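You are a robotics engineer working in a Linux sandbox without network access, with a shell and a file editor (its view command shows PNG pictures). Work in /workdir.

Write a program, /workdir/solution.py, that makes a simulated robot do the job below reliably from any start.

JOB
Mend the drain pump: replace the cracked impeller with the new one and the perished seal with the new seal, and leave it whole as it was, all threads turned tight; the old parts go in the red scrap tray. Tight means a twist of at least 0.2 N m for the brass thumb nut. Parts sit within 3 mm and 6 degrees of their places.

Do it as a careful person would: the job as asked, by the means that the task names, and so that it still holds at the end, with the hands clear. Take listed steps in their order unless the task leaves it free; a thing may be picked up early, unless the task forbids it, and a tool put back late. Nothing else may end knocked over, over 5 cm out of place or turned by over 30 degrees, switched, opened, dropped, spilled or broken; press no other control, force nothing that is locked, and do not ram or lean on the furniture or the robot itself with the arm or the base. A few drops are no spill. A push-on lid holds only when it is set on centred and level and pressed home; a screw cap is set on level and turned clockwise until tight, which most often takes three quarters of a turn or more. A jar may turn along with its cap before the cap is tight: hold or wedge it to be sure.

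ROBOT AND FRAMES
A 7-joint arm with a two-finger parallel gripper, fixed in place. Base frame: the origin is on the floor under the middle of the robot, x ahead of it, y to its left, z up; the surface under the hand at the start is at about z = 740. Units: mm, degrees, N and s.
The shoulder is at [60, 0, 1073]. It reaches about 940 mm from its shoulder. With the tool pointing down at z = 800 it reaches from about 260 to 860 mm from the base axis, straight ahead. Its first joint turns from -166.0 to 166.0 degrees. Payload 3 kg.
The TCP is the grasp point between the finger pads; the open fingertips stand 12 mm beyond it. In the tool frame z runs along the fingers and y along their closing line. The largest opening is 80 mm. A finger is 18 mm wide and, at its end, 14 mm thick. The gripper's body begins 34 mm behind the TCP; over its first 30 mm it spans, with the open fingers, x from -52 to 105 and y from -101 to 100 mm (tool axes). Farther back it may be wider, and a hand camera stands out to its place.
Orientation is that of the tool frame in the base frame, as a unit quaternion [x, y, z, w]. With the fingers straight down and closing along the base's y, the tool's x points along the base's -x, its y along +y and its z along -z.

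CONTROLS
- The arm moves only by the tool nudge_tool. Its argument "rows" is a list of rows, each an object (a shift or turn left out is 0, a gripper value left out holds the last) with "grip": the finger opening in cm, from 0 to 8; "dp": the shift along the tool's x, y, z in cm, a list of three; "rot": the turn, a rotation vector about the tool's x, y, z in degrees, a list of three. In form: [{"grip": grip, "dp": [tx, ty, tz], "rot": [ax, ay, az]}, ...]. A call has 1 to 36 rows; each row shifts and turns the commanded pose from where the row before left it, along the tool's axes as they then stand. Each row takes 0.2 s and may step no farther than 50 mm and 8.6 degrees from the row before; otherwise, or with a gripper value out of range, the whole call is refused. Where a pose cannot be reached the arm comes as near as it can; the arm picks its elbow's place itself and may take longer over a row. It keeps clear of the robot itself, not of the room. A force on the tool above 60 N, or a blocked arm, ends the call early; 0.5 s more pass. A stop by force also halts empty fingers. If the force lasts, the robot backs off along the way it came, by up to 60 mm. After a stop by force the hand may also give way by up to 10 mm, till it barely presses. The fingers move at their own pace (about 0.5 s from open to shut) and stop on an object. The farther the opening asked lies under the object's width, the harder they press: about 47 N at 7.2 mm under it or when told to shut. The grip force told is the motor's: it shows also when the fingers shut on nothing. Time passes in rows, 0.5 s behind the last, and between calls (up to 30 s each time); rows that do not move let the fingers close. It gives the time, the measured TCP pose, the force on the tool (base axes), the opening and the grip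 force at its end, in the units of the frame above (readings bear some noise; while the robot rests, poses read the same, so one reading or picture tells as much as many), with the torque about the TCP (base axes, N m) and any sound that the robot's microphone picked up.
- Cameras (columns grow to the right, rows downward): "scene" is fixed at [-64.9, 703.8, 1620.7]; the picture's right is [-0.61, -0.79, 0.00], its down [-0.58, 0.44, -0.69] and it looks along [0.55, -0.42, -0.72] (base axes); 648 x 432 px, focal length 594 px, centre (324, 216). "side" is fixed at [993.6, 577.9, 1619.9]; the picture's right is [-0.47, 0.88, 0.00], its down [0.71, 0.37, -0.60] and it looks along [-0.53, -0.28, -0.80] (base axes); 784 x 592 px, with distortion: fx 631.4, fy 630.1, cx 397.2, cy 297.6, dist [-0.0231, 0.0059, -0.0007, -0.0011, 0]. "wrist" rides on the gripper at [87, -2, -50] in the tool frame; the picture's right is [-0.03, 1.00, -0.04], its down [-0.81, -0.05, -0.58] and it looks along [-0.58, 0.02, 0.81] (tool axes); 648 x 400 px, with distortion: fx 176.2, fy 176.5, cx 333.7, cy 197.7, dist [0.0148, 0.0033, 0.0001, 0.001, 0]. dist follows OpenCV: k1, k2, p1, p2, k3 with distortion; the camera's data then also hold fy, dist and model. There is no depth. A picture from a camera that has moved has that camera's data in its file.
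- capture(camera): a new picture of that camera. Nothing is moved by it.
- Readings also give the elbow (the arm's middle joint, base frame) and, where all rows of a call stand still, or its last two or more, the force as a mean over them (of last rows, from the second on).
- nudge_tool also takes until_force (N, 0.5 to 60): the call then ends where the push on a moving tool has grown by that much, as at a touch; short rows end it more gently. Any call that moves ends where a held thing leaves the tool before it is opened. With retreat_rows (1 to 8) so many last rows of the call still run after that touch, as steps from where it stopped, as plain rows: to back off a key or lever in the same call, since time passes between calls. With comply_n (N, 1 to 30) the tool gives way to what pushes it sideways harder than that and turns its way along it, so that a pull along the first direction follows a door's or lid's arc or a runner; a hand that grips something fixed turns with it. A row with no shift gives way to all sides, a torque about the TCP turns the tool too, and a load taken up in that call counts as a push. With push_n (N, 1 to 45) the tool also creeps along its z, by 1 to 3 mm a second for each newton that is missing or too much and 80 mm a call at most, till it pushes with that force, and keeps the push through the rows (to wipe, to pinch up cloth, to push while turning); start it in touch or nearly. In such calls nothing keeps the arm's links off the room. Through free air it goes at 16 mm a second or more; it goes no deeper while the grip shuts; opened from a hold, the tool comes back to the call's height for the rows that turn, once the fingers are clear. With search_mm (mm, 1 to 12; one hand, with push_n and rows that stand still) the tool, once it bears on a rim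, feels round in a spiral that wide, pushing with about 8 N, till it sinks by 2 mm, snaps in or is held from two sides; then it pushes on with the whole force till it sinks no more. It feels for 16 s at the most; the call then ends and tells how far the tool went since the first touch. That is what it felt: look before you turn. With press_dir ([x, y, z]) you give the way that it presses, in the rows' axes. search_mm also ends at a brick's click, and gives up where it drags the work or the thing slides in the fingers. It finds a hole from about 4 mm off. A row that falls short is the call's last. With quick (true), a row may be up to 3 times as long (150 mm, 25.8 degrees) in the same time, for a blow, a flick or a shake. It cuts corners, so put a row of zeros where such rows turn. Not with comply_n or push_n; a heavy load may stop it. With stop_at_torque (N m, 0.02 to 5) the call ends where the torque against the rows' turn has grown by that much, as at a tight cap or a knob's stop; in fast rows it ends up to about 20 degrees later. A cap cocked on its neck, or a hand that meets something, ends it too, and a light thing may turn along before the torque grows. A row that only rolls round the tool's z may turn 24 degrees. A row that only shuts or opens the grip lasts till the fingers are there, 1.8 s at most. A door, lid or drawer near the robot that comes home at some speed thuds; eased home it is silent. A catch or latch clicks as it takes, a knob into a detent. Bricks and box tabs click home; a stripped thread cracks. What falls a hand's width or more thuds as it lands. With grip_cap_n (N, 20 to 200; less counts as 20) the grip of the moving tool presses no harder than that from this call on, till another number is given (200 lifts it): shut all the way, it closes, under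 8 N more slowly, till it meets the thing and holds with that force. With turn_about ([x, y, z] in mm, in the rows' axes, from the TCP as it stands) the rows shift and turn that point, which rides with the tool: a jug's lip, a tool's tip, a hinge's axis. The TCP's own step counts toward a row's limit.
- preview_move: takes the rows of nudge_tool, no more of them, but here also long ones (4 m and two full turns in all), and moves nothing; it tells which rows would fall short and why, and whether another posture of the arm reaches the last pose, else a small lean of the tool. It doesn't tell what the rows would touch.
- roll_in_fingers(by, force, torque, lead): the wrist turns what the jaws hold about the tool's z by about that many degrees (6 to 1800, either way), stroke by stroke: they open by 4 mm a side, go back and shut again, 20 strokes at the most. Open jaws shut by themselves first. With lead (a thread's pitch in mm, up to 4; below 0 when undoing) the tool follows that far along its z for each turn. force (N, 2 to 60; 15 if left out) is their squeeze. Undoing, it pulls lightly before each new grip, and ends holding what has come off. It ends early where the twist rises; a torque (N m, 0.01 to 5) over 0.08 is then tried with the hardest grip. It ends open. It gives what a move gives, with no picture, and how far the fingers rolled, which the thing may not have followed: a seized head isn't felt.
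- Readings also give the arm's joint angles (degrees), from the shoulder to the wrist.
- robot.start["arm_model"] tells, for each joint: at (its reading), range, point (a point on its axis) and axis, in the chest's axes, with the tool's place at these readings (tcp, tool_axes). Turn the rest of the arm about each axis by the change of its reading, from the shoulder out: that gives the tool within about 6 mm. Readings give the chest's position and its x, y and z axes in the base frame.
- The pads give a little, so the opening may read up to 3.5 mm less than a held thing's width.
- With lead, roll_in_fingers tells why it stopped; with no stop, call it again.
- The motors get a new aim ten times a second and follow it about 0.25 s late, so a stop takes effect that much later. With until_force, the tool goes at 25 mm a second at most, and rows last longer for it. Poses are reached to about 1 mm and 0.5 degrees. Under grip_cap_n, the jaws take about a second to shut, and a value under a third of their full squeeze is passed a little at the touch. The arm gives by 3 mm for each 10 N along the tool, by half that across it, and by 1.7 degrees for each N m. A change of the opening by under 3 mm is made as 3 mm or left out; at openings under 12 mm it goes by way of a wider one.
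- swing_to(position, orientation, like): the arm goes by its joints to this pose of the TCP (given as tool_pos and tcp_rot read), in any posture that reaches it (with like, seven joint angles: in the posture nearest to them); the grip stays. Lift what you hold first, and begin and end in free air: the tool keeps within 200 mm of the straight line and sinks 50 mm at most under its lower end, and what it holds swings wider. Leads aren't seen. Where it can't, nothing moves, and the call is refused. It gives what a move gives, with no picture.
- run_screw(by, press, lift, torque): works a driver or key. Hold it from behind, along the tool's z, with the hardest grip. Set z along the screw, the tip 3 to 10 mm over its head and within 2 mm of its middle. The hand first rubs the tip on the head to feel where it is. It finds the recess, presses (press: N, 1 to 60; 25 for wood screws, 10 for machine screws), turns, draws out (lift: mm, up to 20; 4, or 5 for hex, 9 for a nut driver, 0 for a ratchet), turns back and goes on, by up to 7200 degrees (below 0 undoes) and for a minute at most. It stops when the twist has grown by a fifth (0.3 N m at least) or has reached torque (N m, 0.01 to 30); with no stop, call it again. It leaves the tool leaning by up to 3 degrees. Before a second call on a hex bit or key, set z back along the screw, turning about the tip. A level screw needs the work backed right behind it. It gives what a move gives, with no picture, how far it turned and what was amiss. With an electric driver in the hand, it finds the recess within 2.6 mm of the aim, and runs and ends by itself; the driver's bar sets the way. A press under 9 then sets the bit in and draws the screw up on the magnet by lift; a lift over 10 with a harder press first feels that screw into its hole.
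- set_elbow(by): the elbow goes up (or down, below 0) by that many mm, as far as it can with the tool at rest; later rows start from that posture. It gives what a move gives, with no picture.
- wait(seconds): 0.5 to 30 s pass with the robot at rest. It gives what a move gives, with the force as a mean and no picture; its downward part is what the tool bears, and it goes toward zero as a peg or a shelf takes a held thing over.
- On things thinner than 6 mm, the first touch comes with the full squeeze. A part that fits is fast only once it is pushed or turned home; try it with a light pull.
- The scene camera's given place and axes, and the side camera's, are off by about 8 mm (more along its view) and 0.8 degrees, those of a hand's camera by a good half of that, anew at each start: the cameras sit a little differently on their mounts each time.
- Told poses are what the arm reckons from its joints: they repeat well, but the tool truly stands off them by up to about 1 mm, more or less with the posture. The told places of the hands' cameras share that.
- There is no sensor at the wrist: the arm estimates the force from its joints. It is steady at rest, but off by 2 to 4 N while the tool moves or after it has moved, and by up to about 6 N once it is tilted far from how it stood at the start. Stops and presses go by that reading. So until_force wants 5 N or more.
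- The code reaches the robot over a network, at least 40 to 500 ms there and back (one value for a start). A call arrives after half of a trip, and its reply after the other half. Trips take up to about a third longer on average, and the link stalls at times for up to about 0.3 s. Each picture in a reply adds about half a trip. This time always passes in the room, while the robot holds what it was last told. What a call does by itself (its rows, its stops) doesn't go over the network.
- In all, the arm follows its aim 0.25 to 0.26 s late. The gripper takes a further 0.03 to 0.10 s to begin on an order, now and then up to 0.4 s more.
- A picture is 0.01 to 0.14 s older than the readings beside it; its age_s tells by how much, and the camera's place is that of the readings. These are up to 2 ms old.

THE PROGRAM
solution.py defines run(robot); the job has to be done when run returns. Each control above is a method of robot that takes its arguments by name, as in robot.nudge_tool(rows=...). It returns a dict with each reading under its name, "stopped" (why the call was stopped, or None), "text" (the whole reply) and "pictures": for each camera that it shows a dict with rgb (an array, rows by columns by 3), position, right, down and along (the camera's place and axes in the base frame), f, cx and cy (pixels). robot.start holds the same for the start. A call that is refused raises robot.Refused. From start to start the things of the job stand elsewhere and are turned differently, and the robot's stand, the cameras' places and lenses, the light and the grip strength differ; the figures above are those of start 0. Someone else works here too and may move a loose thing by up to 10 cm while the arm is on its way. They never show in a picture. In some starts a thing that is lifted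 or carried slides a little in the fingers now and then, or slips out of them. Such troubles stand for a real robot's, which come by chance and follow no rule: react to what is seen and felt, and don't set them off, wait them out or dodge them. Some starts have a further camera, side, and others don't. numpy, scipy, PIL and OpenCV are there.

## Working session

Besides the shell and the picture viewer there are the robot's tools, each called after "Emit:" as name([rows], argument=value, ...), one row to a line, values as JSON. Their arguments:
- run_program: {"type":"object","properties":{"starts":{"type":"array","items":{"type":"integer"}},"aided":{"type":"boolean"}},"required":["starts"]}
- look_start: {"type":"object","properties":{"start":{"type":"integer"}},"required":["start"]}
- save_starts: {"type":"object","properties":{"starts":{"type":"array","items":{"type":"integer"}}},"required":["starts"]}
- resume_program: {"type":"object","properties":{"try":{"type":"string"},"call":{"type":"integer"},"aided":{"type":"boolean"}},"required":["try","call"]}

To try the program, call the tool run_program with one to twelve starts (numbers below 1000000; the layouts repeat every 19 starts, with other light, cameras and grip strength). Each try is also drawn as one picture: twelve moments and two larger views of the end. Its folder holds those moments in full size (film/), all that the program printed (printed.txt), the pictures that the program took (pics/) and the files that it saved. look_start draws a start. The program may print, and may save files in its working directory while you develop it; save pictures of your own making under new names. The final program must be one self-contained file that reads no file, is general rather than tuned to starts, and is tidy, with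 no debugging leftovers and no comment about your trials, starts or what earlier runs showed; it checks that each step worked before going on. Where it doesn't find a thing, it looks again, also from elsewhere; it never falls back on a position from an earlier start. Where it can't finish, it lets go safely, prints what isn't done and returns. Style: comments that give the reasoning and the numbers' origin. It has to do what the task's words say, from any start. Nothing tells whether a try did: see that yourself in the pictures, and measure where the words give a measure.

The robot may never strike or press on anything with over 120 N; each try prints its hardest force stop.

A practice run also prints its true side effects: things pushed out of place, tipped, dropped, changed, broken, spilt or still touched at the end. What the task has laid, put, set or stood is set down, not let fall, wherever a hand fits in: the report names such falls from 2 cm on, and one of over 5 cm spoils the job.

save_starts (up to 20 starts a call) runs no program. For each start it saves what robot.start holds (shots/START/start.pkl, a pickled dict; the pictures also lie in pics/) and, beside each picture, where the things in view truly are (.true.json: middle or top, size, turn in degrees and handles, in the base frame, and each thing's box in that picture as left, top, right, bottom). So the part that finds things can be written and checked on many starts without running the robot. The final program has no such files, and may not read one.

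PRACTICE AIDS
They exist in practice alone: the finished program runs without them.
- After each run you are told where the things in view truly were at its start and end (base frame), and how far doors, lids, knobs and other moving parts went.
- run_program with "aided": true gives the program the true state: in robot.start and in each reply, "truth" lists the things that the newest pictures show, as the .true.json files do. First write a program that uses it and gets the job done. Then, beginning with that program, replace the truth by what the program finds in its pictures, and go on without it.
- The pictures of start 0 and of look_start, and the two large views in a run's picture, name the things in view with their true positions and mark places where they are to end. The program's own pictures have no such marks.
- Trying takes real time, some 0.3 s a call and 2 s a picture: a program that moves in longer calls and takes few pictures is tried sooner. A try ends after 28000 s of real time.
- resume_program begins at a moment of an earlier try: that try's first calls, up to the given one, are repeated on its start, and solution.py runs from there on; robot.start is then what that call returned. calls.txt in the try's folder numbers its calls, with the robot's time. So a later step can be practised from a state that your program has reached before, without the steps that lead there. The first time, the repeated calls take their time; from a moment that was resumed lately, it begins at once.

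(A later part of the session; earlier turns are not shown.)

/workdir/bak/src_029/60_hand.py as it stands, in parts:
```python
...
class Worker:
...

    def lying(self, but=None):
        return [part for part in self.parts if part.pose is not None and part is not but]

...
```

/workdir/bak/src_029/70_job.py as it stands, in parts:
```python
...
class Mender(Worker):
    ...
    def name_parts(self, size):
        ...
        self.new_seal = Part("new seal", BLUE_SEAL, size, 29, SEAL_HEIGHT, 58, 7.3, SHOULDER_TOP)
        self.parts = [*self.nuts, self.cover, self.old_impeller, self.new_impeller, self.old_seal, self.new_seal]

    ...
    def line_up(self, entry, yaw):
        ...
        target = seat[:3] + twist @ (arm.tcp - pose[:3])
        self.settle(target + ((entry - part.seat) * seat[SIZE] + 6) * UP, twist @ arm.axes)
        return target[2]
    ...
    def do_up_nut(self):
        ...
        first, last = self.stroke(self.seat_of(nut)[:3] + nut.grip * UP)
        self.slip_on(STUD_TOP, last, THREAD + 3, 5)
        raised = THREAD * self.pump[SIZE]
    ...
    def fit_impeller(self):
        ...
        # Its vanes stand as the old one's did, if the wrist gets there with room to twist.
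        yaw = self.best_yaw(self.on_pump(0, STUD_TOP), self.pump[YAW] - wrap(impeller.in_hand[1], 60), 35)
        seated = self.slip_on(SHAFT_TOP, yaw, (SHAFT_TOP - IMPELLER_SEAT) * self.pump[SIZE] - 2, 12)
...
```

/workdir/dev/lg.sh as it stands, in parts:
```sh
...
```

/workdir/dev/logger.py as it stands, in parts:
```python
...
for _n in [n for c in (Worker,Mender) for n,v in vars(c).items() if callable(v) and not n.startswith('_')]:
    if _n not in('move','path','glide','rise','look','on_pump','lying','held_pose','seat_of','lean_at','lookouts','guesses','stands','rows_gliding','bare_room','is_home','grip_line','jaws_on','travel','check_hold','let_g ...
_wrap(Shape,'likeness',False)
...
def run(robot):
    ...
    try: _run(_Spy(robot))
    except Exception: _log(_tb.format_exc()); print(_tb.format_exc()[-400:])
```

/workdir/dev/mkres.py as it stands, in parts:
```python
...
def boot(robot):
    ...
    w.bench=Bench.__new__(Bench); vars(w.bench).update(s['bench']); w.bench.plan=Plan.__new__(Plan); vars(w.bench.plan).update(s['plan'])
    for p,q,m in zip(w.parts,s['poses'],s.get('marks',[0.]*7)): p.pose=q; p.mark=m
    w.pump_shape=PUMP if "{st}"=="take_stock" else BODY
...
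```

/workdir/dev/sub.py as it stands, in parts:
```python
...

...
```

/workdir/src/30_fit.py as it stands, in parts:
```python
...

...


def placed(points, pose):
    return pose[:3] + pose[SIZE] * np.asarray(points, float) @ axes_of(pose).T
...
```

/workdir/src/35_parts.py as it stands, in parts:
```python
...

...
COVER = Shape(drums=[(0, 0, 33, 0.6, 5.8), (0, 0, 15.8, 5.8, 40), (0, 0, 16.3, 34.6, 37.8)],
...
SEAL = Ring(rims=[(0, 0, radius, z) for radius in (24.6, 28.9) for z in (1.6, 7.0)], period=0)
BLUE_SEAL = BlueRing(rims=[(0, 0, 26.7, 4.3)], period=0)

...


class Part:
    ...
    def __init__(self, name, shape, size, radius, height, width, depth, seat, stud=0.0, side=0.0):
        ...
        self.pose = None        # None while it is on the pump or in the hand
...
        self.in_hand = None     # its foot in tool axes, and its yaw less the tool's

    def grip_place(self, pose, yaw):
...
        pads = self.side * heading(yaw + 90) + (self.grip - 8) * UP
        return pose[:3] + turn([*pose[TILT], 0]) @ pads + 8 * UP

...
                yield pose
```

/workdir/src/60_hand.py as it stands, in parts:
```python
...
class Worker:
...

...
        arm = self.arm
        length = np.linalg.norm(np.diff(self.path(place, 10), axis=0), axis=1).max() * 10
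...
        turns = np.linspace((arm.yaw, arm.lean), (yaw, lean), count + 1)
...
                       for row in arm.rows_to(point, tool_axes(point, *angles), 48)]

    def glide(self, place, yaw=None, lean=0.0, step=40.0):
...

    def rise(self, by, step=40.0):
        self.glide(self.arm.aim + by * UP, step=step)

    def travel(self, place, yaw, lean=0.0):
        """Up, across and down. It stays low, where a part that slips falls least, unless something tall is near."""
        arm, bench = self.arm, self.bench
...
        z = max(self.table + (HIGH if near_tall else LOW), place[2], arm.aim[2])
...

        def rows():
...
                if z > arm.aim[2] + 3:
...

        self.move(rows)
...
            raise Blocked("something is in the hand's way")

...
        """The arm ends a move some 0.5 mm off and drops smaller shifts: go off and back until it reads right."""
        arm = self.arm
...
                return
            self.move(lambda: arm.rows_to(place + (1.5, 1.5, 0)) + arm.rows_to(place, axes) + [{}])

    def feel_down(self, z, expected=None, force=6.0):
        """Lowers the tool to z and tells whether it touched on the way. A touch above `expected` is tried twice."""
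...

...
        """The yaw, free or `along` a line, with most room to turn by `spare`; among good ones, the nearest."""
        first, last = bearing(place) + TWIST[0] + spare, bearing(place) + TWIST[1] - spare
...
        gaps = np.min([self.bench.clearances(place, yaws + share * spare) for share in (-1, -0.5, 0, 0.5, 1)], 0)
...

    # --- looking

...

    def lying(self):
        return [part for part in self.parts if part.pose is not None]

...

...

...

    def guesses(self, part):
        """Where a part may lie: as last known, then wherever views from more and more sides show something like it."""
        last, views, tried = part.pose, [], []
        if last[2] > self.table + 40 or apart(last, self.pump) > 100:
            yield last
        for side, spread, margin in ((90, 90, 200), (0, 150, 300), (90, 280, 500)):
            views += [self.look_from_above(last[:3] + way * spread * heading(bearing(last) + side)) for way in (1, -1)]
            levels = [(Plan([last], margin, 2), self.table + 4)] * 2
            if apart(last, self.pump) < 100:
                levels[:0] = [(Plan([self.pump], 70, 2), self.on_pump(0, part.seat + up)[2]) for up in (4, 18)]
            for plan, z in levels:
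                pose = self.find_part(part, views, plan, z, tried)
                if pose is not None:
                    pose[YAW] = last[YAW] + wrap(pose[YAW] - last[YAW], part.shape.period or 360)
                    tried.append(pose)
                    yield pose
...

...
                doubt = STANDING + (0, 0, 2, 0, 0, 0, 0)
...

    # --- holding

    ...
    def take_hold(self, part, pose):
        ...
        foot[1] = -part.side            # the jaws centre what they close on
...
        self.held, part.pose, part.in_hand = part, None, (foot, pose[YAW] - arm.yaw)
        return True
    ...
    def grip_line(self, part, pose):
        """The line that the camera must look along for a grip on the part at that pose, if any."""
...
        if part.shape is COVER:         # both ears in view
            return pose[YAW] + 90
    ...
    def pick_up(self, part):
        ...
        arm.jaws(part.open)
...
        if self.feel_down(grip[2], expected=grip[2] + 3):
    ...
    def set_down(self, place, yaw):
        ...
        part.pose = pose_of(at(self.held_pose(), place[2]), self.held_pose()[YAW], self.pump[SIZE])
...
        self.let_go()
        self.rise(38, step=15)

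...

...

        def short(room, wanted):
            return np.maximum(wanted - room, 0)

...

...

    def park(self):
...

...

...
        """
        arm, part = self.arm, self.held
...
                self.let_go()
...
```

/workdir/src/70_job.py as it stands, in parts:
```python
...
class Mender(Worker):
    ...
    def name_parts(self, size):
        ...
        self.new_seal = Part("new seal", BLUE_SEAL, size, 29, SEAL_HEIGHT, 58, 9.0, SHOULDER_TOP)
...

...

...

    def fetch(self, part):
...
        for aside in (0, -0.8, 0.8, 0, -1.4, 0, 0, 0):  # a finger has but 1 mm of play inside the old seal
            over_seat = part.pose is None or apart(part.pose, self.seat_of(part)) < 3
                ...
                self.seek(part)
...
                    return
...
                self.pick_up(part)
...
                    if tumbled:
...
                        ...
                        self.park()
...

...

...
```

View /workdir/tmp/a.png

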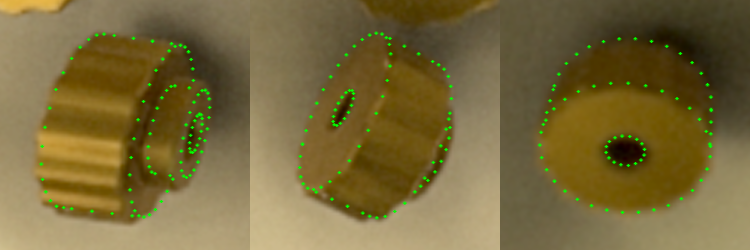

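```bash
cd /workdir && cat > tmp/ed.py <<'E'
import sys; sys.path.insert(0,'dev')
from sub import *
sub('35','NUT = Brass(drums=[(0, 0, 13.6, 5, 16.8)], rims=[(0, 0, 3.1, 16.8)], period=0)',
 'NUT = Brass(drums=[(0, 0, 13.6, 5, 16.8), (0, 0, 7.9, 0.2, 5)], rims=[(0, 0, 3.1, 16.8), (0, 0, 3.1, 0.2)], period=0)')
sub('35','''BLUE_SEAL = BlueRing(rims=[(0, 0, 26.7, 4.3)], period=0)
''','''BLUE_SEAL = BlueRing(rims=[(0, 0, 26.7, 4.3)], period=0)

# For parts that may tumble when they fall: where on their axis they are then held,
# and for each way that they come to rest, their tilt and how high that point then lies.
TUMBLES = {NUT: (11, {90: 13.8, 180: 6}), IMPELLER: (29, {115: 8})}
''')
cut('35','    def grip_place(',None,'''    def grip_place(self, pose, yaw):
        """Where the TCP holds the part that lies at that pose. The pads bear 8 mm beyond the TCP."""
        if is_tumbled(pose):
            return placed(TUMBLES[self.shape][0] * UP, pose) + 7 * UP
        pads = self.side * heading(yaw + 90) + (self.grip - 8) * UP
        return pose[:3] + turn([*pose[TILT], 0]) @ pads + 8 * UP

    def tumbled_poses(self, upright):
        """The ways that it could lie tumbled where it was thought to stand."""
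        held, rests = TUMBLES.get(self.shape, (0, {}))
        for tilt, height in rests.items():
            for way in range(0, 360, 30 if tilt < 180 else 360):
                pose = pose_of(0 * UP, way, upright[SIZE])
                pose[TILT] = tilt * heading(way)[:2]
                pose[:3] = upright[:3] - at(placed(12 * UP, pose), placed(held * UP, pose)[2] - height * pose[SIZE])
                yield pose
''')
sub('30','''def placed(points, pose):''','''def is_tumbled(pose):
    return np.linalg.norm(pose[TILT]) > 70


def placed(points, pose):''')
cut('60','    def glide(','    def settle(','''    def rows_gliding(self, place, yaw, lean=0.0, step=40.0):
        arm = self.arm
        length = np.linalg.norm(np.diff(self.path(place, 10), axis=0), axis=1).max() * 10
        count, rows = int(np.ceil(max(length / step, 1))), []
        extra = abs(yaw - arm.yaw) - 8 * count
        if extra > 16 and not arm.lean:         # a roll on the spot is three times as fast
            rows = arm.rows_rolling(np.sign(arm.yaw - yaw) * (extra + 1))
        count = max(count, int(np.ceil(np.hypot(yaw - arm.yaw, lean - arm.lean) / 8)))
        turns = np.linspace((arm.yaw, arm.lean), (yaw, lean), count + 1)
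        return rows + [row for point, angles in zip(self.path(place, count)[1:], turns[1:])
                       for row in arm.rows_to(point, tool_axes(point, *angles), 48)]

    def glide(self, place, yaw=None, lean=0.0, step=40.0):
        yaw = self.arm.yaw if yaw is None else yaw
        self.move(lambda: self.rows_gliding(place, yaw, lean, step))

    def rise(self, by, step=40.0):
        self.glide(self.arm.aim + by * UP, step=step)

    def travel(self, place, yaw, lean=0.0):
        """Up, across and down. It stays low, where a part that slips falls least, unless something tall is near."""
        arm, bench = self.arm, self.bench
        way = zip(self.path(place, 30), np.linspace(arm.yaw, yaw, 31))
        near_tall = not bench or min(bench.clearances(at(p, self.table + LOW), [y])[0] for p, y in way) < 22
        z = max(self.table + (HIGH if near_tall else LOW), place[2], arm.aim[2])
        tight = bench and bench.clearances(place, [yaw])[0] < 5

        def rows():
            rows, pause = [], [{}] * (1 + near_tall)    # the arm lags, and would cut the corners
            if apart(place, arm.aim) > 8 or abs(yaw - arm.yaw) > 10:
                if z > arm.aim[2] + 3:
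                    rows += self.rows_gliding(at(arm.aim, z), arm.yaw) + pause
                rows += self.rows_gliding(at(place, z), yaw, lean) + pause
            return rows + self.rows_gliding(at(place, arm.aim[2]) if tight else place, yaw, lean)

        self.move(rows)
        if tight and self.feel_down(place[2]):
            raise Blocked("something is in the hand's way")

''')
cut('60','    def settle(','    def feel_down(','''    def settle(self, place, axes, allowed=0.25):
        """The arm ends a move some 0.5 mm off and drops smaller shifts: go off and back until it reads right."""
        arm = self.arm
        self.move(lambda: arm.rows_to(place, axes, 12))
        for more in (0, 0, 0.05, 0.05, 0.15, 0.25, 0.35):
            if apart(arm.tcp, place) <= allowed + more:
                return
            self.move(lambda: arm.rows_to(place + (1.5, 1.5, 0)) + arm.rows_to(place, axes) + [{}])

''')
cut('60','    def best_yaw(','    # --- looking','''    def best_yaw(self, place, along=None, spare=0, period=180, liked=None):
        """The yaw, free or `along` a line, with most room to turn by `spare`; among good ones, the nearest."""
        first, last = bearing(place) + TWIST[0] + spare, bearing(place) + TWIST[1] - spare
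        yaws = np.arange(first, last, 5) if along is None else np.arange(first + (along - first) % period, last, period)
        if liked is None:
            liked = self.arm.yaw if self.held else (self.arm.yaw - bearing(self.arm.aim) + 20) / 2 + bearing(place)
        gaps = np.min([self.bench.clearances(place, yaws + share * spare) for share in (-1, -0.5, 0, 0.5, 1)], 0)
        return yaws[np.argmax(np.minimum(gaps, 30) - 0.05 * abs(yaws - liked))]

''')
cut('60','    def guesses(','    # --- holding','''    def bare_room(self, but=None):
        """For each cell of the bench, how far it is to anything but bare table."""
        bench, others = self.bench, [part for part in self.lying() if part is not but]
        return np.minimum(bench.plan.step * ndimage.distance_transform_edt(bench.bare & bench.top), bench.room(1, others))

    def find_stray(self, part, views):
        """The place with the most edges on what was bare table, for a part that doesn't lie as it should."""
        points = self.bench.plan.points(self.table)
        edges = sum(sample(blur(np.maximum(view.slope - 3 * view.grain, 0) * view.clear, 5), view.project(points + 12 * UP))
                    for view in views)
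        edges *= (self.bare_room(part) > 30) & (self.bench.room(LOW) > 80) & (self.bench.plan.distance(part.pose) < 200)
        return pose_of(points[np.unravel_index(edges.argmax(), edges.shape)], 0, self.pump[SIZE])

    def guesses(self, part):
        """Where a part may lie: as last known, then wherever views from more and more sides show something like it."""
        last, views, tried = part.pose, [], []
        if last[2] > self.table + 40 or apart(last, self.pump) > 100:
            yield last
        for side, spread, margin in ((90, 90, 200), (0, 150, 300), (90, 280, 500)):
            views += [self.look_from_above(last[:3] + way * spread * heading(bearing(last) + side)) for way in (1, -1)]
            levels = [(Plan([last], margin, 2), self.table + 4)] * 2
            if apart(last, self.pump) < 100:
                levels[:0] = [(Plan([self.pump], 70, 2), self.on_pump(0, part.seat + up)[2]) for up in (4, 18)]
            for plan, z in levels:
                pose = self.find_part(part, views, plan, z, tried)
                if pose is not None:
                    pose[YAW] = last[YAW] + wrap(pose[YAW] - last[YAW], part.shape.period or 360)
                    tried.append(pose)
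                    yield pose
            if part.shape in TUMBLES:
                yield self.find_stray(part, views)

    def spot(self, part, pose, views):
        """The part's pose by views from close by, if it lies about there; else None."""
        poses, doubt = [pose], FALLEN
        if pose[2] < self.table + 40:
            middle = placed(12 * UP, pose)
            floor = self.table + max([0] + [floor for patch, floor, _ in self.stands() if inside(patch, *middle[:2], 0)])
            if part.ring:               # it may lie across a rail
                doubt = STANDING + (0, 0, 2, 0, 0, 0, 0)
            else:                       # what it stands on is known better than seen
                poses, doubt = [pose_of(at(middle, floor), pose[YAW], pose[SIZE])], STANDING
        fits = [part.shape.fit(views, poses[0], doubt, slide=10)]
        if doubt is STANDING and part.shape.likeness(views, fits[0]) < 1.5 * part.least:
            fits += [part.shape.fit(views, p, (6, 6, 0, 8, 12, 12, 0), slide=14) for p in part.tumbled_poses(poses[0])]
        scores = [part.shape.likeness(views, fit) - 0.03 * is_tumbled(fit) for fit in fits]
        return fits[np.argmax(scores)] if max(scores) > part.least else None

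    def seek(self, part):
        """Finds a loose part, and leaves the open hand over it, turned for the grip."""
        arm = self.arm
        for pose in self.guesses(part):
            views = []
            while pose is not None:
                grip, line = part.grip_place(pose, arm.yaw), self.grip_line(part, pose)
                ready = apart(grip, arm.aim) < 12 + part.side and (line is None or abs(wrap(line - arm.yaw, 180)) < 8)
                if len(views) > 2 or (ready and len(views) > is_tumbled(pose)):
                    part.pose = pose
                    return
                over = at(pose if part.side else grip, grip[2] + 38)
                try:
                    self.travel(over, self.best_yaw(grip, line, liked=part.yaw))
                except Blocked:
                    break
                arm.jaws(max(part.open, 50))
                views.append(self.look())
                pose = self.spot(part, pose, views)
        raise Failed(f"the {part.name} can't be found or reached")

''')
sub('35','''        self.in_hand = None     #''','''        self.yaw = None         # the hand's yaw when it set the part down
        self.in_hand = None     #''')
sub('60','''        if part.shape is COVER:         # both ears in view''','''        if is_tumbled(pose):            # across its axis
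            return angle_of(pose[TILT]) + 90 if axes_of(pose)[2, 2] > -0.9 else None
        if part.shape is COVER:         # both ears in view''')
sub('60','''        self.settle(above, tool_axes(above, arm.yaw))''','''        self.settle(above, tool_axes(above, arm.yaw), 0.5)''')
sub('60','''        self.let_go()
        self.rise(38, step=15)''','''        part.yaw = yaw
        self.let_go()
        self.rise(38, step=15)''')
cut('60','    def park(',None,'''    def free_place(self, part, to_lean=False):
        """Bare table near the hand, with room for the part, the hand and the forearm, or even to lean in."""
        bench, plan = self.bench, self.bench.plan
        reach, tall = plan.distance(SHOULDER), bench.room(LOW)

        def short(room, wanted):
            return np.maximum(wanted - room, 0)

        def farther(room, by):
            spokes = (plan.points(0)[..., :2] - SHOULDER) / np.maximum(reach, 1)[..., None]
            return plan.read(room, plan.points(0)[..., :2] + by * spokes)

        cost = (plan.distance(self.arm.aim) + plan.distance(self.pump) + 30 * short(self.bare_room(), part.radius + 35)
                + 30 * short(bench.room(45), 130) + 8 * short(tall, 200) + 3 * short(farther(tall, -230), 130)
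                + 30 * short(reach, 380) + 30 * short(590 if to_lean else 760, reach))
        if to_lean:     # the camera comes down 110 mm nearer the robot, then the hand leans out as far beyond
            cost += 30 * (short(farther(self.bare_room(), -100), 50) + short(farther(self.bare_room(), 60), 90)
                          + short(farther(bench.room(100), 140), 130))
        return plan.points(self.table)[np.unravel_index(cost.argmin(), cost.shape)]

    def park(self):
        place = self.free_place(self.held)
        self.set_down(place, self.best_yaw(place + self.held.grip * UP))

    def stand_up(self):
        """Turns the held, tumbled part towards upright by as far as the hand can lean; it falls the rest by itself.

        Close over the table, the camera's side can lean down by 22 degrees and the other side by 48.
        """
        arm, part = self.arm, self.held
        leans = (-48, 22) if part.top_ahead else (22, -48)
        place = self.free_place(part, to_lean=True)
        yaw, low = bearing(place), self.table + 17      # the fingertips' corners reach 15 mm from the TCP
        self.travel(at(place, low + 30), yaw)
        self.feel_down(self.table + TIP, expected=low + 6)
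        for lean in leans:
            if lean == leans[0]:
                self.let_go()
            self.glide(at(arm.aim, low + 25), lean=arm.lean)
            self.glide(at(place - 7 * tool_axes(place, yaw, lean)[:, 2], low + 25), yaw, lean)
            self.feel_down(low)
            arm.jaws(part.shut if lean == leans[0] else part.open)
        part.pose = pose_of(place, 0, self.pump[SIZE])
        self.glide(at(arm.aim, low + 40), lean=arm.lean)
        self.glide(arm.aim)
''')
sub('60','''        self.held, part.pose, part.in_hand =''','''        part.top_ahead = axes_of(pose)[:, 2] @ heading(arm.yaw) > 0.3
        self.held, part.pose, part.in_hand =''')
sub('70','''                if part.soft and np.linalg.norm((part.pose - self.seat_of(part))[:3]) < 5:
                    return              # the new seal has fallen where it belongs
                self.pick_up(part)
                if self.held and self.arm.lean > 1.5 and not part.ring:
                    self.park()         # taken at full stretch, with the hand leaning, it sits askew
''','''                if self.is_home(part):
                    return
                tumbled = is_tumbled(part.pose)
                self.pick_up(part)
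                if self.held and part not in self.scraps and not part.soft:
                    if tumbled:
                        self.stand_up()
                    elif self.arm.lean > 1.5:   # taken at full stretch, with the hand leaning, it sits askew
                        self.park()
''')
sub('70','for aside in (0, -0.8, 0.8, 0, -1.4, 0):        #','for aside in (0, -0.8, 0.8, 0, -1.4, 0, 0, 0):  #')
sub('70','''    def fetch(self, part):
        """Gets the part in hand, from its seat or from wherever it lies."""''','''    def is_home(self, part):
        """Whether a loose part lies where it belongs: scrap in the tray, or the new seal on the lip."""
        if part in self.scraps:
            return part.pose[2] < self.table + TRAY_RIM and inside(self.tray, *part.pose[:2], 3 - part.radius)
        return part.soft and np.linalg.norm((part.pose - self.seat_of(part))[:3]) < 5

    def fetch(self, part):
        """Gets the part in hand, from its seat or from wherever it lies, unless it has fallen where it belongs."""''')
sub('70','''        self.parts = [*self.nuts, self.cover, self.old_impeller, self.new_impeller, self.old_seal, self.new_seal]''',
'''        self.scraps = [self.old_impeller, self.old_seal]
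        self.parts = [*self.nuts, self.cover, *self.scraps, self.new_impeller, self.new_seal]''')
sub('70','''        tray, part, middle = self.tray, self.held, at(self.tray.middle, self.table + TRAY_FLOOR)
''','''        tray, part, middle = self.tray, self.held, at(self.tray.middle, self.table + TRAY_FLOOR)
        if not part:
            return
''')
sub('70','''        self.spot(part, part.pose)
''','''        if self.spot(part, part.pose, [self.look()]) is None:
            raise Lost(f"the {part.name} doesn't show in the tray")
''')
sub('70','''        self.bring(self.old_impeller, self.scrap)
        self.bring(self.old_seal, self.scrap)
''','''        for part in self.scraps:
            try:
                self.bring(part, self.scrap)
            except Failed as trouble:
                if part.pose is None or apart(part.pose, self.pump) < 60:
                    raise
                self.unsure.append(str(trouble))        # once off the pump, it doesn't hinder the rest
''')
sub('70','self.pump[YAW] - wrap(impeller.in_hand[1], 60), 35)','self.pump[YAW] - impeller.in_hand[1], 35, IMPELLER.period)')
sub('70','self.slip_on(STUD_TOP, last, THREAD + 3, 5)','self.slip_on(STUD_TOP, np.clip(arm.yaw, first, last), THREAD + 3, 5)')
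sub('70',''' + 6) * UP, twist @ arm.axes)''',''' + 6) * UP, twist @ arm.axes,
                    0.25 if part.shape is IMPELLER else 0.45)''')
E
python3 tmp/ed.py && sed -i "s/'guesses','stands',/'guesses','stands','rows_gliding','bare_room','is_home',/" dev/logger.py
cat > dev/x1.py <<'E'
def exp(w,robot):
    arm=w.arm; nut=w.nuts[0]; w.pump_shape=BODY+COVER.shifted(0,COVER_SEAT)
    nut.pose=pose_of(at(arm.tcp,w.table),0,w.pump[SIZE])
    w.fetch(nut); say(w,'got','nut')
E
python3 dev/mkres.py runs/032_start15 fit_cover dev/x1.py; python3 - <<'E'
import pickle; print([None if p is None else p[:2].round() for p in pickle.load(open('/workdir/runs/032_start15/state_fit_cover.pkl','rb'))['poses']])
E
```

```text
[array([349., 316.]), array([424., 301.]), None, array([360., 683.]), None, array([422., 726.]), None]
```

```bash
cd /workdir && cat > tmp/ed.py <<'E'
import sys; sys.path.insert(0,'dev')
from sub import *
sub('60','''        way = zip(self.path(place, 30), np.linspace(arm.yaw, yaw, 31))
        near_tall = not bench or min(bench.clearances(at(p, self.table + LOW), [y])[0] for p, y in way) < 22
''','''        yaws = np.linspace(arm.yaw, yaw, 2 + int(abs(yaw - arm.yaw) / 15))
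        near_tall = not bench or any(bench.clearances(at(point, self.table + LOW), yaws).min() < 22
                                     for point in self.path(place, 12))
''')
E
python3 tmp/ed.py; python3 dev/mkres.py runs/032_start15 fit_cover dev/x1.py
```

```text
(no output)
```

Emit:
resume_program(try="032_start15", call=315, aided=true)

```text
start 15: the program ran to its end; ended at 653 s after 95 calls; force stops 0; side effects: pump nut0 is still touched; picture: runs/033_start15/film.png
truly, at the start (base frame, mm): drain pump middle [424.0, 508.0, 801.0], turned -63.0 degrees; new impeller middle [388.0, 201.0, 769.0], turned 78.0 degrees; new seal middle [540.0, 152.0, 761.0], turned -93.0 degrees; pump cover middle [424.0, 508.0, 853.0], turned -63.0 degrees; brass thumb nut middle [399.0, 557.0, 848.0], turned -63.0 degrees; brass thumb nut middle [449.0, 458.0, 848.0], turned -63.0 degrees; perished seal middle [424.0, 508.0, 830.0], turned -63.0 degrees; pump scrap top [411.0, 714.0, 749.0], turned -85.0 degrees; red scrap tray middle [411.0, 714.0, 757.0], turned -85.0 degrees
truly, at the end (base frame, mm): drain pump middle [424.0, 507.0, 801.0], turned -63.0 degrees; new impeller middle [424.0, 507.0, 834.0], turned 114.0 degrees; new seal middle [424.0, 507.0, 830.0], turned 26.0 degrees; pump cover middle [423.0, 507.0, 853.0], turned -63.0 degrees; brass thumb nut middle [429.0, 295.0, 754.0], turned -45.0 degrees; brass thumb nut middle [429.0, 338.0, 760.0], turned 57.0 degrees; cracked impeller middle [361.0, 684.0, 767.0], turned 120.0 degrees; perished seal middle [421.0, 727.0, 752.0], turned -86.0 degrees; pump scrap top [411.0, 714.0, 749.0], turned -85.0 degrees; spares board middle [487.0, 155.0, 751.0], turned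 -93.0 degrees; brown carton back bottom flap middle [306.0, 240.0, 603.0], turned to 0.0 degrees (shut 90.0, open 0.0); rice box middle [744.0, 452.0, 840.0], turned -54.0 degrees; red scrap tray middle [411.0, 714.0, 757.0], turned -85.0 degrees; bearing board middle [511.0, 223.0, 366.0], turned -78.0 degrees
truly, parts that move: brown carton back bottom flap turns from 90 (shut) to 0 (open) degrees: 0 at the start, 0 to 0 on the way, 0 at the end
3, in run
    try: exp(boot(robot),robot)
         ~~~^^^^^^^^^^^^^^^^^^^
  File "solution.py", line 1748, in exp
    w.fetch(nut); say(w,'got','nut')
    ~~~~~~~^^^^^
  File "solution.py", line 1687, in g
    try: r=f(self,*a,**k)
           ~^^^^^^^^^^^^^
  File "solution.py", line 1401, in fetch
    raise Failed(f"the {part.name} can't be taken")
<run_path>.Failed: the thumb nut can't be taken
```

```bash
cd /workdir && sed -i 's/print(_tb.format_exc()\[-400:\])/print(_tb.format_exc()[-150:])/' dev/mkres.py dev/logger.py; dev/lg.sh 33 15 . 300 | grep -v -e '^L ' -e look_from | head -42 | cut -c1-140
```

```text
> fetch thumb nut
> seek thumb nut
#1 t542.6 n7 [388.2,369.3,802.2] [0.3 0.1 68.4] F [-1.9,-1.0,0.9] Tz 0.0 w 0.0 g 36.8 
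#2 t543.8 n2 [388.3,369.1,802.5] [0.2 0. 68.4] F [-1.9,-0.8,1.0] Tz -0.03 w 50.5 g 0.2 
#3 v001
> spot thumb nut [388.7 369.2 744.85 0.] 1v
#4 t548.0 n15 [365.3,503.4,1095.0] [-0.4 27.9 58.6] F [0.5,0.5,1.4] Tz -0.23 w 50.5 g 0.0 
#5 t549.2 n2 [365.3,503.3,1095.1] [-0.5 28. 58.7] F [0.4,0.3,1.3] Tz -0.22 w 80.0 g 0.2 
#6 v002
#7 t551.6 n8 [523.6,361.7,1095.2] [0.2 27.8 38.2] F [-0.3,1.2,1.5] Tz -0.22 w 80.0 g 0.1 
#8 v003
> find_part thumb nut 2v . 748.85 ()
< find_part [432.29 335.61 745.69 -1.76]
#9 t555.7 n15 [432.7,335.0,803.7] [-0.1 -0.1 67.2] F [-0.5,-0.4,0.9] Tz 0.01 w 80.0 g 0.1 
#10 t556.9 n2 [432.4,334.9,803.4] [-0.1 -0.1 67.2] F [-0.4,-0.5,0.4] Tz 0.01 w 50.0 g 0.1 
#11 v004
> spot thumb nut [432.29 335.61 745.69 -1.76] 1v
< spot [440.93 331.34 758.82 239.94 -45.57 -73.85 1.01]
#12 t560.8 n13 [431.2,336.6,804.2] [-0.4 0. -31.6] F [-0.2,0.9,-0.1] Tz 0.07 w 50.0 g 0.0 
#13 t561.8 n2 [431.2,336.7,804.7] [-0.3 0. -31.6] F [-0.9,0.2,0.5] Tz 0.04 w 50.0 g 0.0 
#14 v005
> spot thumb nut [440.93 331.34 758.82 239.94 -45.57 -73.85 1.01] 2v
< spot [440.43 330.66 758.82 240.04 -45.27 -74.6 1.01]
> pick_up thumb nut
#15 t563.6 n2 [431.2,336.7,804.7] [-0.3 0. -31.6] F [-0.8,0.2,0.6] Tz 0.06 w 42.0 g 0.0 
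> settle [430.92 336.43 794.45] M 0.50
#16 t564.4 n1 [431.2,336.9,794.8] [-0.3 0. -31.6] F [0.3,-0.3,1.8] Tz 0.02 w 42.0 g 0.1 
#17 t565.6 n3 [431.2,336.1,794.3] [-0.3 0. -31.6] F [0.6,0.1,0.8] Tz -0.12 w 42.0 g 0.0 
> feel_down 766.35
#18 t568.5 n12 u6 [431.5,336.1,774.3] [-0.4 0. -31.6] F [-0.3,-0.5,1.8] Tz -0.23 w 42.0 g 0.2 STOP in row 11: touch
#19 t569.6 n4 u6 [431.5,336.2,774.5] [-0.2 -0.1 -31.6] F [-0.1,-0.5,1.3] Tz -0.27 w 42.0 g 0.0 STOP in row 3: touch
> seek thumb nut
#20 t570.4 n1 [431.1,336.4,804.3] [0. -0.1 -31.6] F [0.2,-0.5,0.3] Tz -0.32 w 42.0 g 0.0 
#21 t571.8 n2 [431.1,336.4,804.2] [0. 0. -31.6] F [0.1,-0.4,0.3] Tz -0.34 w 50.0 g 0.0 
#22 v006
> spot thumb nut [440.43 330.66 758.82 240.04 -45.27 -74.6 1.01] 1v
< spot [441.16 330.15 758.82 240.07 -45.47 -76.06 1.01]
#23 t573.1 n1 [431.4,335.5,804.0] [0. 0. -31.1] F [0.2,-0.2,1.6] Tz -0.28 w 50.0 g 0.0 
#24 t574.1 n2 [431.4,335.5,804.0] [0. 0. -31.1] F [0.1,-0.3,1.4] Tz -0.29 w 50.0 g 0.1 
#25 v007
> spot thumb nut [441.16 330.15 758.82 240.07 -45.47 -76.06 1.01] 2v
< spot [440.98 329.75 758.82 240.08 -47.89 -74.49 1.01]
```

```bash
cd /workdir && cat > tmp/ed.py <<'E'
import sys; sys.path.insert(0,'dev')
from sub import *
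cut('60','    def best_yaw(','    # --- looking','''    def best_yaw(self, place, along=None, spare=0, period=180, part=None):
        """The yaw, free or `along` a line, with most room to turn by `spare`, or for the fingers round a lying part.

        Among good ones it takes the nearest, or the one with which the part was set down.
        """
        arm, bench = self.arm, self.bench
        first, last = bearing(place) + TWIST[0] + spare, bearing(place) + TWIST[1] - spare
        yaws = np.arange(first, last, 5) if along is None else np.arange(first + (along - first) % period, last, period)
        liked = arm.yaw if self.held else (arm.yaw - bearing(arm.aim) + 20) / 2 + bearing(place)
        gaps = np.min([bench.clearances(place, yaws + share * spare) for share in (-1, -0.5, 0, 0.5, 1)], 0)
        gaps = np.minimum(gaps, 30)
        if part:
            liked = liked if part.yaw is None else part.yaw
            fingers = [[place + (part.open / 2 + 7) * heading(yaw + side) for side in (-90, 90)] for yaw in yaws]
            room = bench.room(max(place[2] - TIP - self.table, 1), self.lying(part))
            gaps += 2 * np.clip(bench.plan.read(room, fingers).min(1), 0, 16)
        return yaws[np.argmax(gaps - 0.05 * abs(yaws - liked))]

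''')
sub('60','self.best_yaw(grip, line, liked=part.yaw)','self.best_yaw(grip, line, part=part)')
sub('60','''    def lying(self):
        return [part for part in self.parts if part.pose is not None]''','''    def lying(self, but=None):
        return [part for part in self.parts if part.pose is not None and part is not but]''')
sub('60','''        bench, others = self.bench, [part for part in self.lying() if part is not but]
        return np.minimum(bench.plan.step * ndimage.distance_transform_edt(bench.bare & bench.top), bench.room(1, others))
''','''        bare = self.bench.plan.step * ndimage.distance_transform_edt(self.bench.bare & self.bench.top)
        return np.minimum(bare, self.bench.room(1, self.lying(but)))
''')
sub('70','''                tumbled = is_tumbled(part.pose)
                self.pick_up(part)
''','''                tumbled = is_tumbled(part.pose)
                self.pick_up(part)
                if not self.held and tumbled:   # the fingers' line is fixed, so what lies on it must go
                    for other in self.lying(part):
                        if apart(other.pose, part.pose) < other.radius + part.open / 2 + 20:
                            self.bring(other, self.park)
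''')
E
python3 tmp/ed.py; python3 dev/mkres.py runs/032_start15 fit_cover dev/x1.py
```

```text
(no output)
```

Emit:
resume_program(try="032_start15", call=315, aided=true)

```text
start 15: the program ran to its end; ended at 568 s after 16 calls; force stops 0; side effects: pump nut1 is still touched; picture: runs/034_start15/film.png
truly, at the start (base frame, mm): drain pump middle [424.0, 508.0, 801.0], turned -63.0 degrees; new impeller middle [388.0, 201.0, 769.0], turned 78.0 degrees; new seal middle [540.0, 152.0, 761.0], turned -93.0 degrees; pump cover middle [424.0, 508.0, 853.0], turned -63.0 degrees; brass thumb nut middle [399.0, 557.0, 848.0], turned -63.0 degrees; brass thumb nut middle [449.0, 458.0, 848.0], turned -63.0 degrees; perished seal middle [424.0, 508.0, 830.0], turned -63.0 degrees; pump scrap top [411.0, 714.0, 749.0], turned -85.0 degrees; red scrap tray middle [411.0, 714.0, 757.0], turned -85.0 degrees
truly, at the end (base frame, mm): drain pump middle [423.0, 506.0, 801.0], turned -64.0 degrees; new seal middle [424.0, 507.0, 830.0], turned 25.0 degrees; pump cover middle [423.0, 506.0, 853.0], turned -64.0 degrees; brass thumb nut middle [424.0, 300.0, 754.0], turned -44.0 degrees; brass thumb nut middle [448.0, 456.0, 879.0], turned 20.0 degrees; cracked impeller middle [361.0, 684.0, 767.0], turned 120.0 degrees; perished seal middle [421.0, 727.0, 752.0], turned -86.0 degrees; pump scrap top [411.0, 714.0, 749.0], turned -85.0 degrees; red scrap tray middle [411.0, 714.0, 757.0], turned -85.0 degrees; rice box middle [744.0, 452.0, 840.0], turned -54.0 degrees; spares board middle [487.0, 155.0, 751.0], turned -93.0 degrees; brown carton back bottom flap middle [306.0, 240.0, 603.0], turned to 0.0 degrees (shut 90.0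, open 0.0)
truly, parts that move: brown carton back bottom flap turns from 90 (shut) to 0 (open) degrees: 0 at the start, 0 to 0 on the way, 0 at the end
got 448.0 456.4 890.1 F 0 0 0 w 28.1 g 48  brassthu[424,300,745,762]t0 brassthu[448,456,871,888]t0
```

```bash
cd /workdir && T=1 dev/lg.sh 34 15 '> stand_up' 300 | grep -v -e '^L ' -e look_from -e '> feel' | head -32 | cut -c1-130
```

```text
(no output)
```

```bash
cd /workdir; cat > dev/x1.py <<'E'
def exp(w,robot):
    arm=w.arm; nut=w.nuts[0]; imp=w.new_impeller
    w.fetch(nut); w.stand_up(); say(w,'side','nut')
    w.seek(nut); w.pick_up(nut); nut.top_ahead=not nut.top_ahead; w.stand_up(); say(w,'inv','nut')
    w.fetch(nut); say(w,'got','nut'); w.park()
    w.fetch(imp); w.stand_up(); say(w,'side','new imp')
    w.seek(imp)
    if not is_tumbled(imp.pose):
        w.pick_up(imp); w.glide(arm.aim,bearing(arm.aim)); w.glide(arm.aim+20*UP,lean=-80); w.let_go(); w.rise(60); say(w,'side','new imp'); imp.pose=pose_of(at(arm.tcp,w.table),0,w.pump[SIZE])
    imp.pose=pose_of(at(imp.pose,w.table)+(50,30,0),0,w.pump[SIZE])
    w.fetch(imp); say(w,'got','new imp')
E
python3 - <<'E'
s=open('/workdir/dev/mkres.py').read()
s=s.replace("for p,q,m in zip(w.parts,","for p,q,m in zip(w.parts if {int(d.split('/')[-1][:3])}>33 else [w.parts[i] for i in (0,1,2,3,5,4,6)],")
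open('/workdir/dev/mkres.py','w').write(s)
E
python3 dev/mkres.py runs/032_start12 open_pump dev/x1.py; grep STATE runs/032_start12/log.txt
```

```text
STATE take_stock call 30
STATE open_pump call 139
```

Emit:
resume_program(try="032_start12", call=139, aided=true)

```text
start 12: the program ran to its end; ended at 534 s after 131 calls; force stops 0; side effects: none; picture: runs/035_start12/film.png
truly, at the start (base frame, mm): drain pump middle [501.0, 182.0, 800.0], turned -46.0 degrees; new impeller middle [549.0, -170.0, 762.0], turned -83.0 degrees; new seal middle [552.0, -50.0, 760.0], turned -106.0 degrees; pump cover middle [501.0, 182.0, 852.0], turned -46.0 degrees; brass thumb nut middle [462.0, 222.0, 847.0], turned -46.0 degrees; brass thumb nut middle [539.0, 142.0, 847.0], turned -46.0 degrees; perished seal middle [501.0, 182.0, 829.0], turned -46.0 degrees; pump scrap top [513.0, 480.0, 748.0], turned -92.0 degrees; spares board middle [505.0, -37.0, 750.0], turned -106.0 degrees
truly, at the end (base frame, mm): drain pump middle [502.0, 182.0, 800.0], turned -46.0 degrees; new impeller middle [442.0, -242.0, 758.0], turned -118.0 degrees; new seal middle [552.0, -50.0, 760.0], turned -106.0 degrees; pump cover middle [721.0, -39.0, 764.0], turned -73.0 degrees; brass thumb nut middle [602.0, 361.0, 753.0], turned 17.0 degrees; brass thumb nut middle [607.0, -265.0, 753.0], turned 57.0 degrees; cracked impeller middle [502.0, 182.0, 833.0], turned -46.0 degrees; perished seal middle [502.0, 183.0, 829.0], turned -46.0 degrees; pump scrap top [513.0, 480.0, 748.0], turned -92.0 degrees; spares board middle [505.0, -37.0, 750.0], turned -106.0 degrees; rice box middle [804.0, 211.0, 839.0], turned -153.0 degrees
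side 585.3 -261.6 800.6 F 1 -1 1 w 42.3 g 0  brassthu[602,361,744,761]t0 brassthu[567,-247,744,761]t0
inv 578.3 -257.4 800.8 F 0 2 2 w 41.8 g 0  brassthu[602,361,744,761]t0 brassthu[604,-273,744,761]t0
got 604.5 -272.7 788.4 F 2 1 0 w 27.7 g 64  brassthu[602,361,744,761]t0 brassthu[604,-273,769,787]t0
side 435.2 -241.6 800.7 F 1 0 0 w 26.9 g 0  newimpel[442,-242,731,784]t118
.py", line 1081, in seek
    raise Failed(f"the {part.name} can't be found or reached")
<run_path>.Failed: the new impeller can't be found or reached
```

```bash
cd /workdir && wc -l src/* && ls runs | tail -20
```

```text
   67 src/00_head.py
  110 src/10_arm.py
  112 src/20_view.py
  283 src/30_fit.py
   93 src/35_parts.py
  136 src/50_map.py
  414 src/60_hand.py
  461 src/70_job.py
 1676 total
029_start10
029_start2
029_start3
029_start4
029_start5
029_start7
029_start9
030_start0
031_start0
032_start0
032_start11
032_start12
032_start14
032_start15
032_start16
032_start17
032_start18
033_start15
034_start15
035_start12
```

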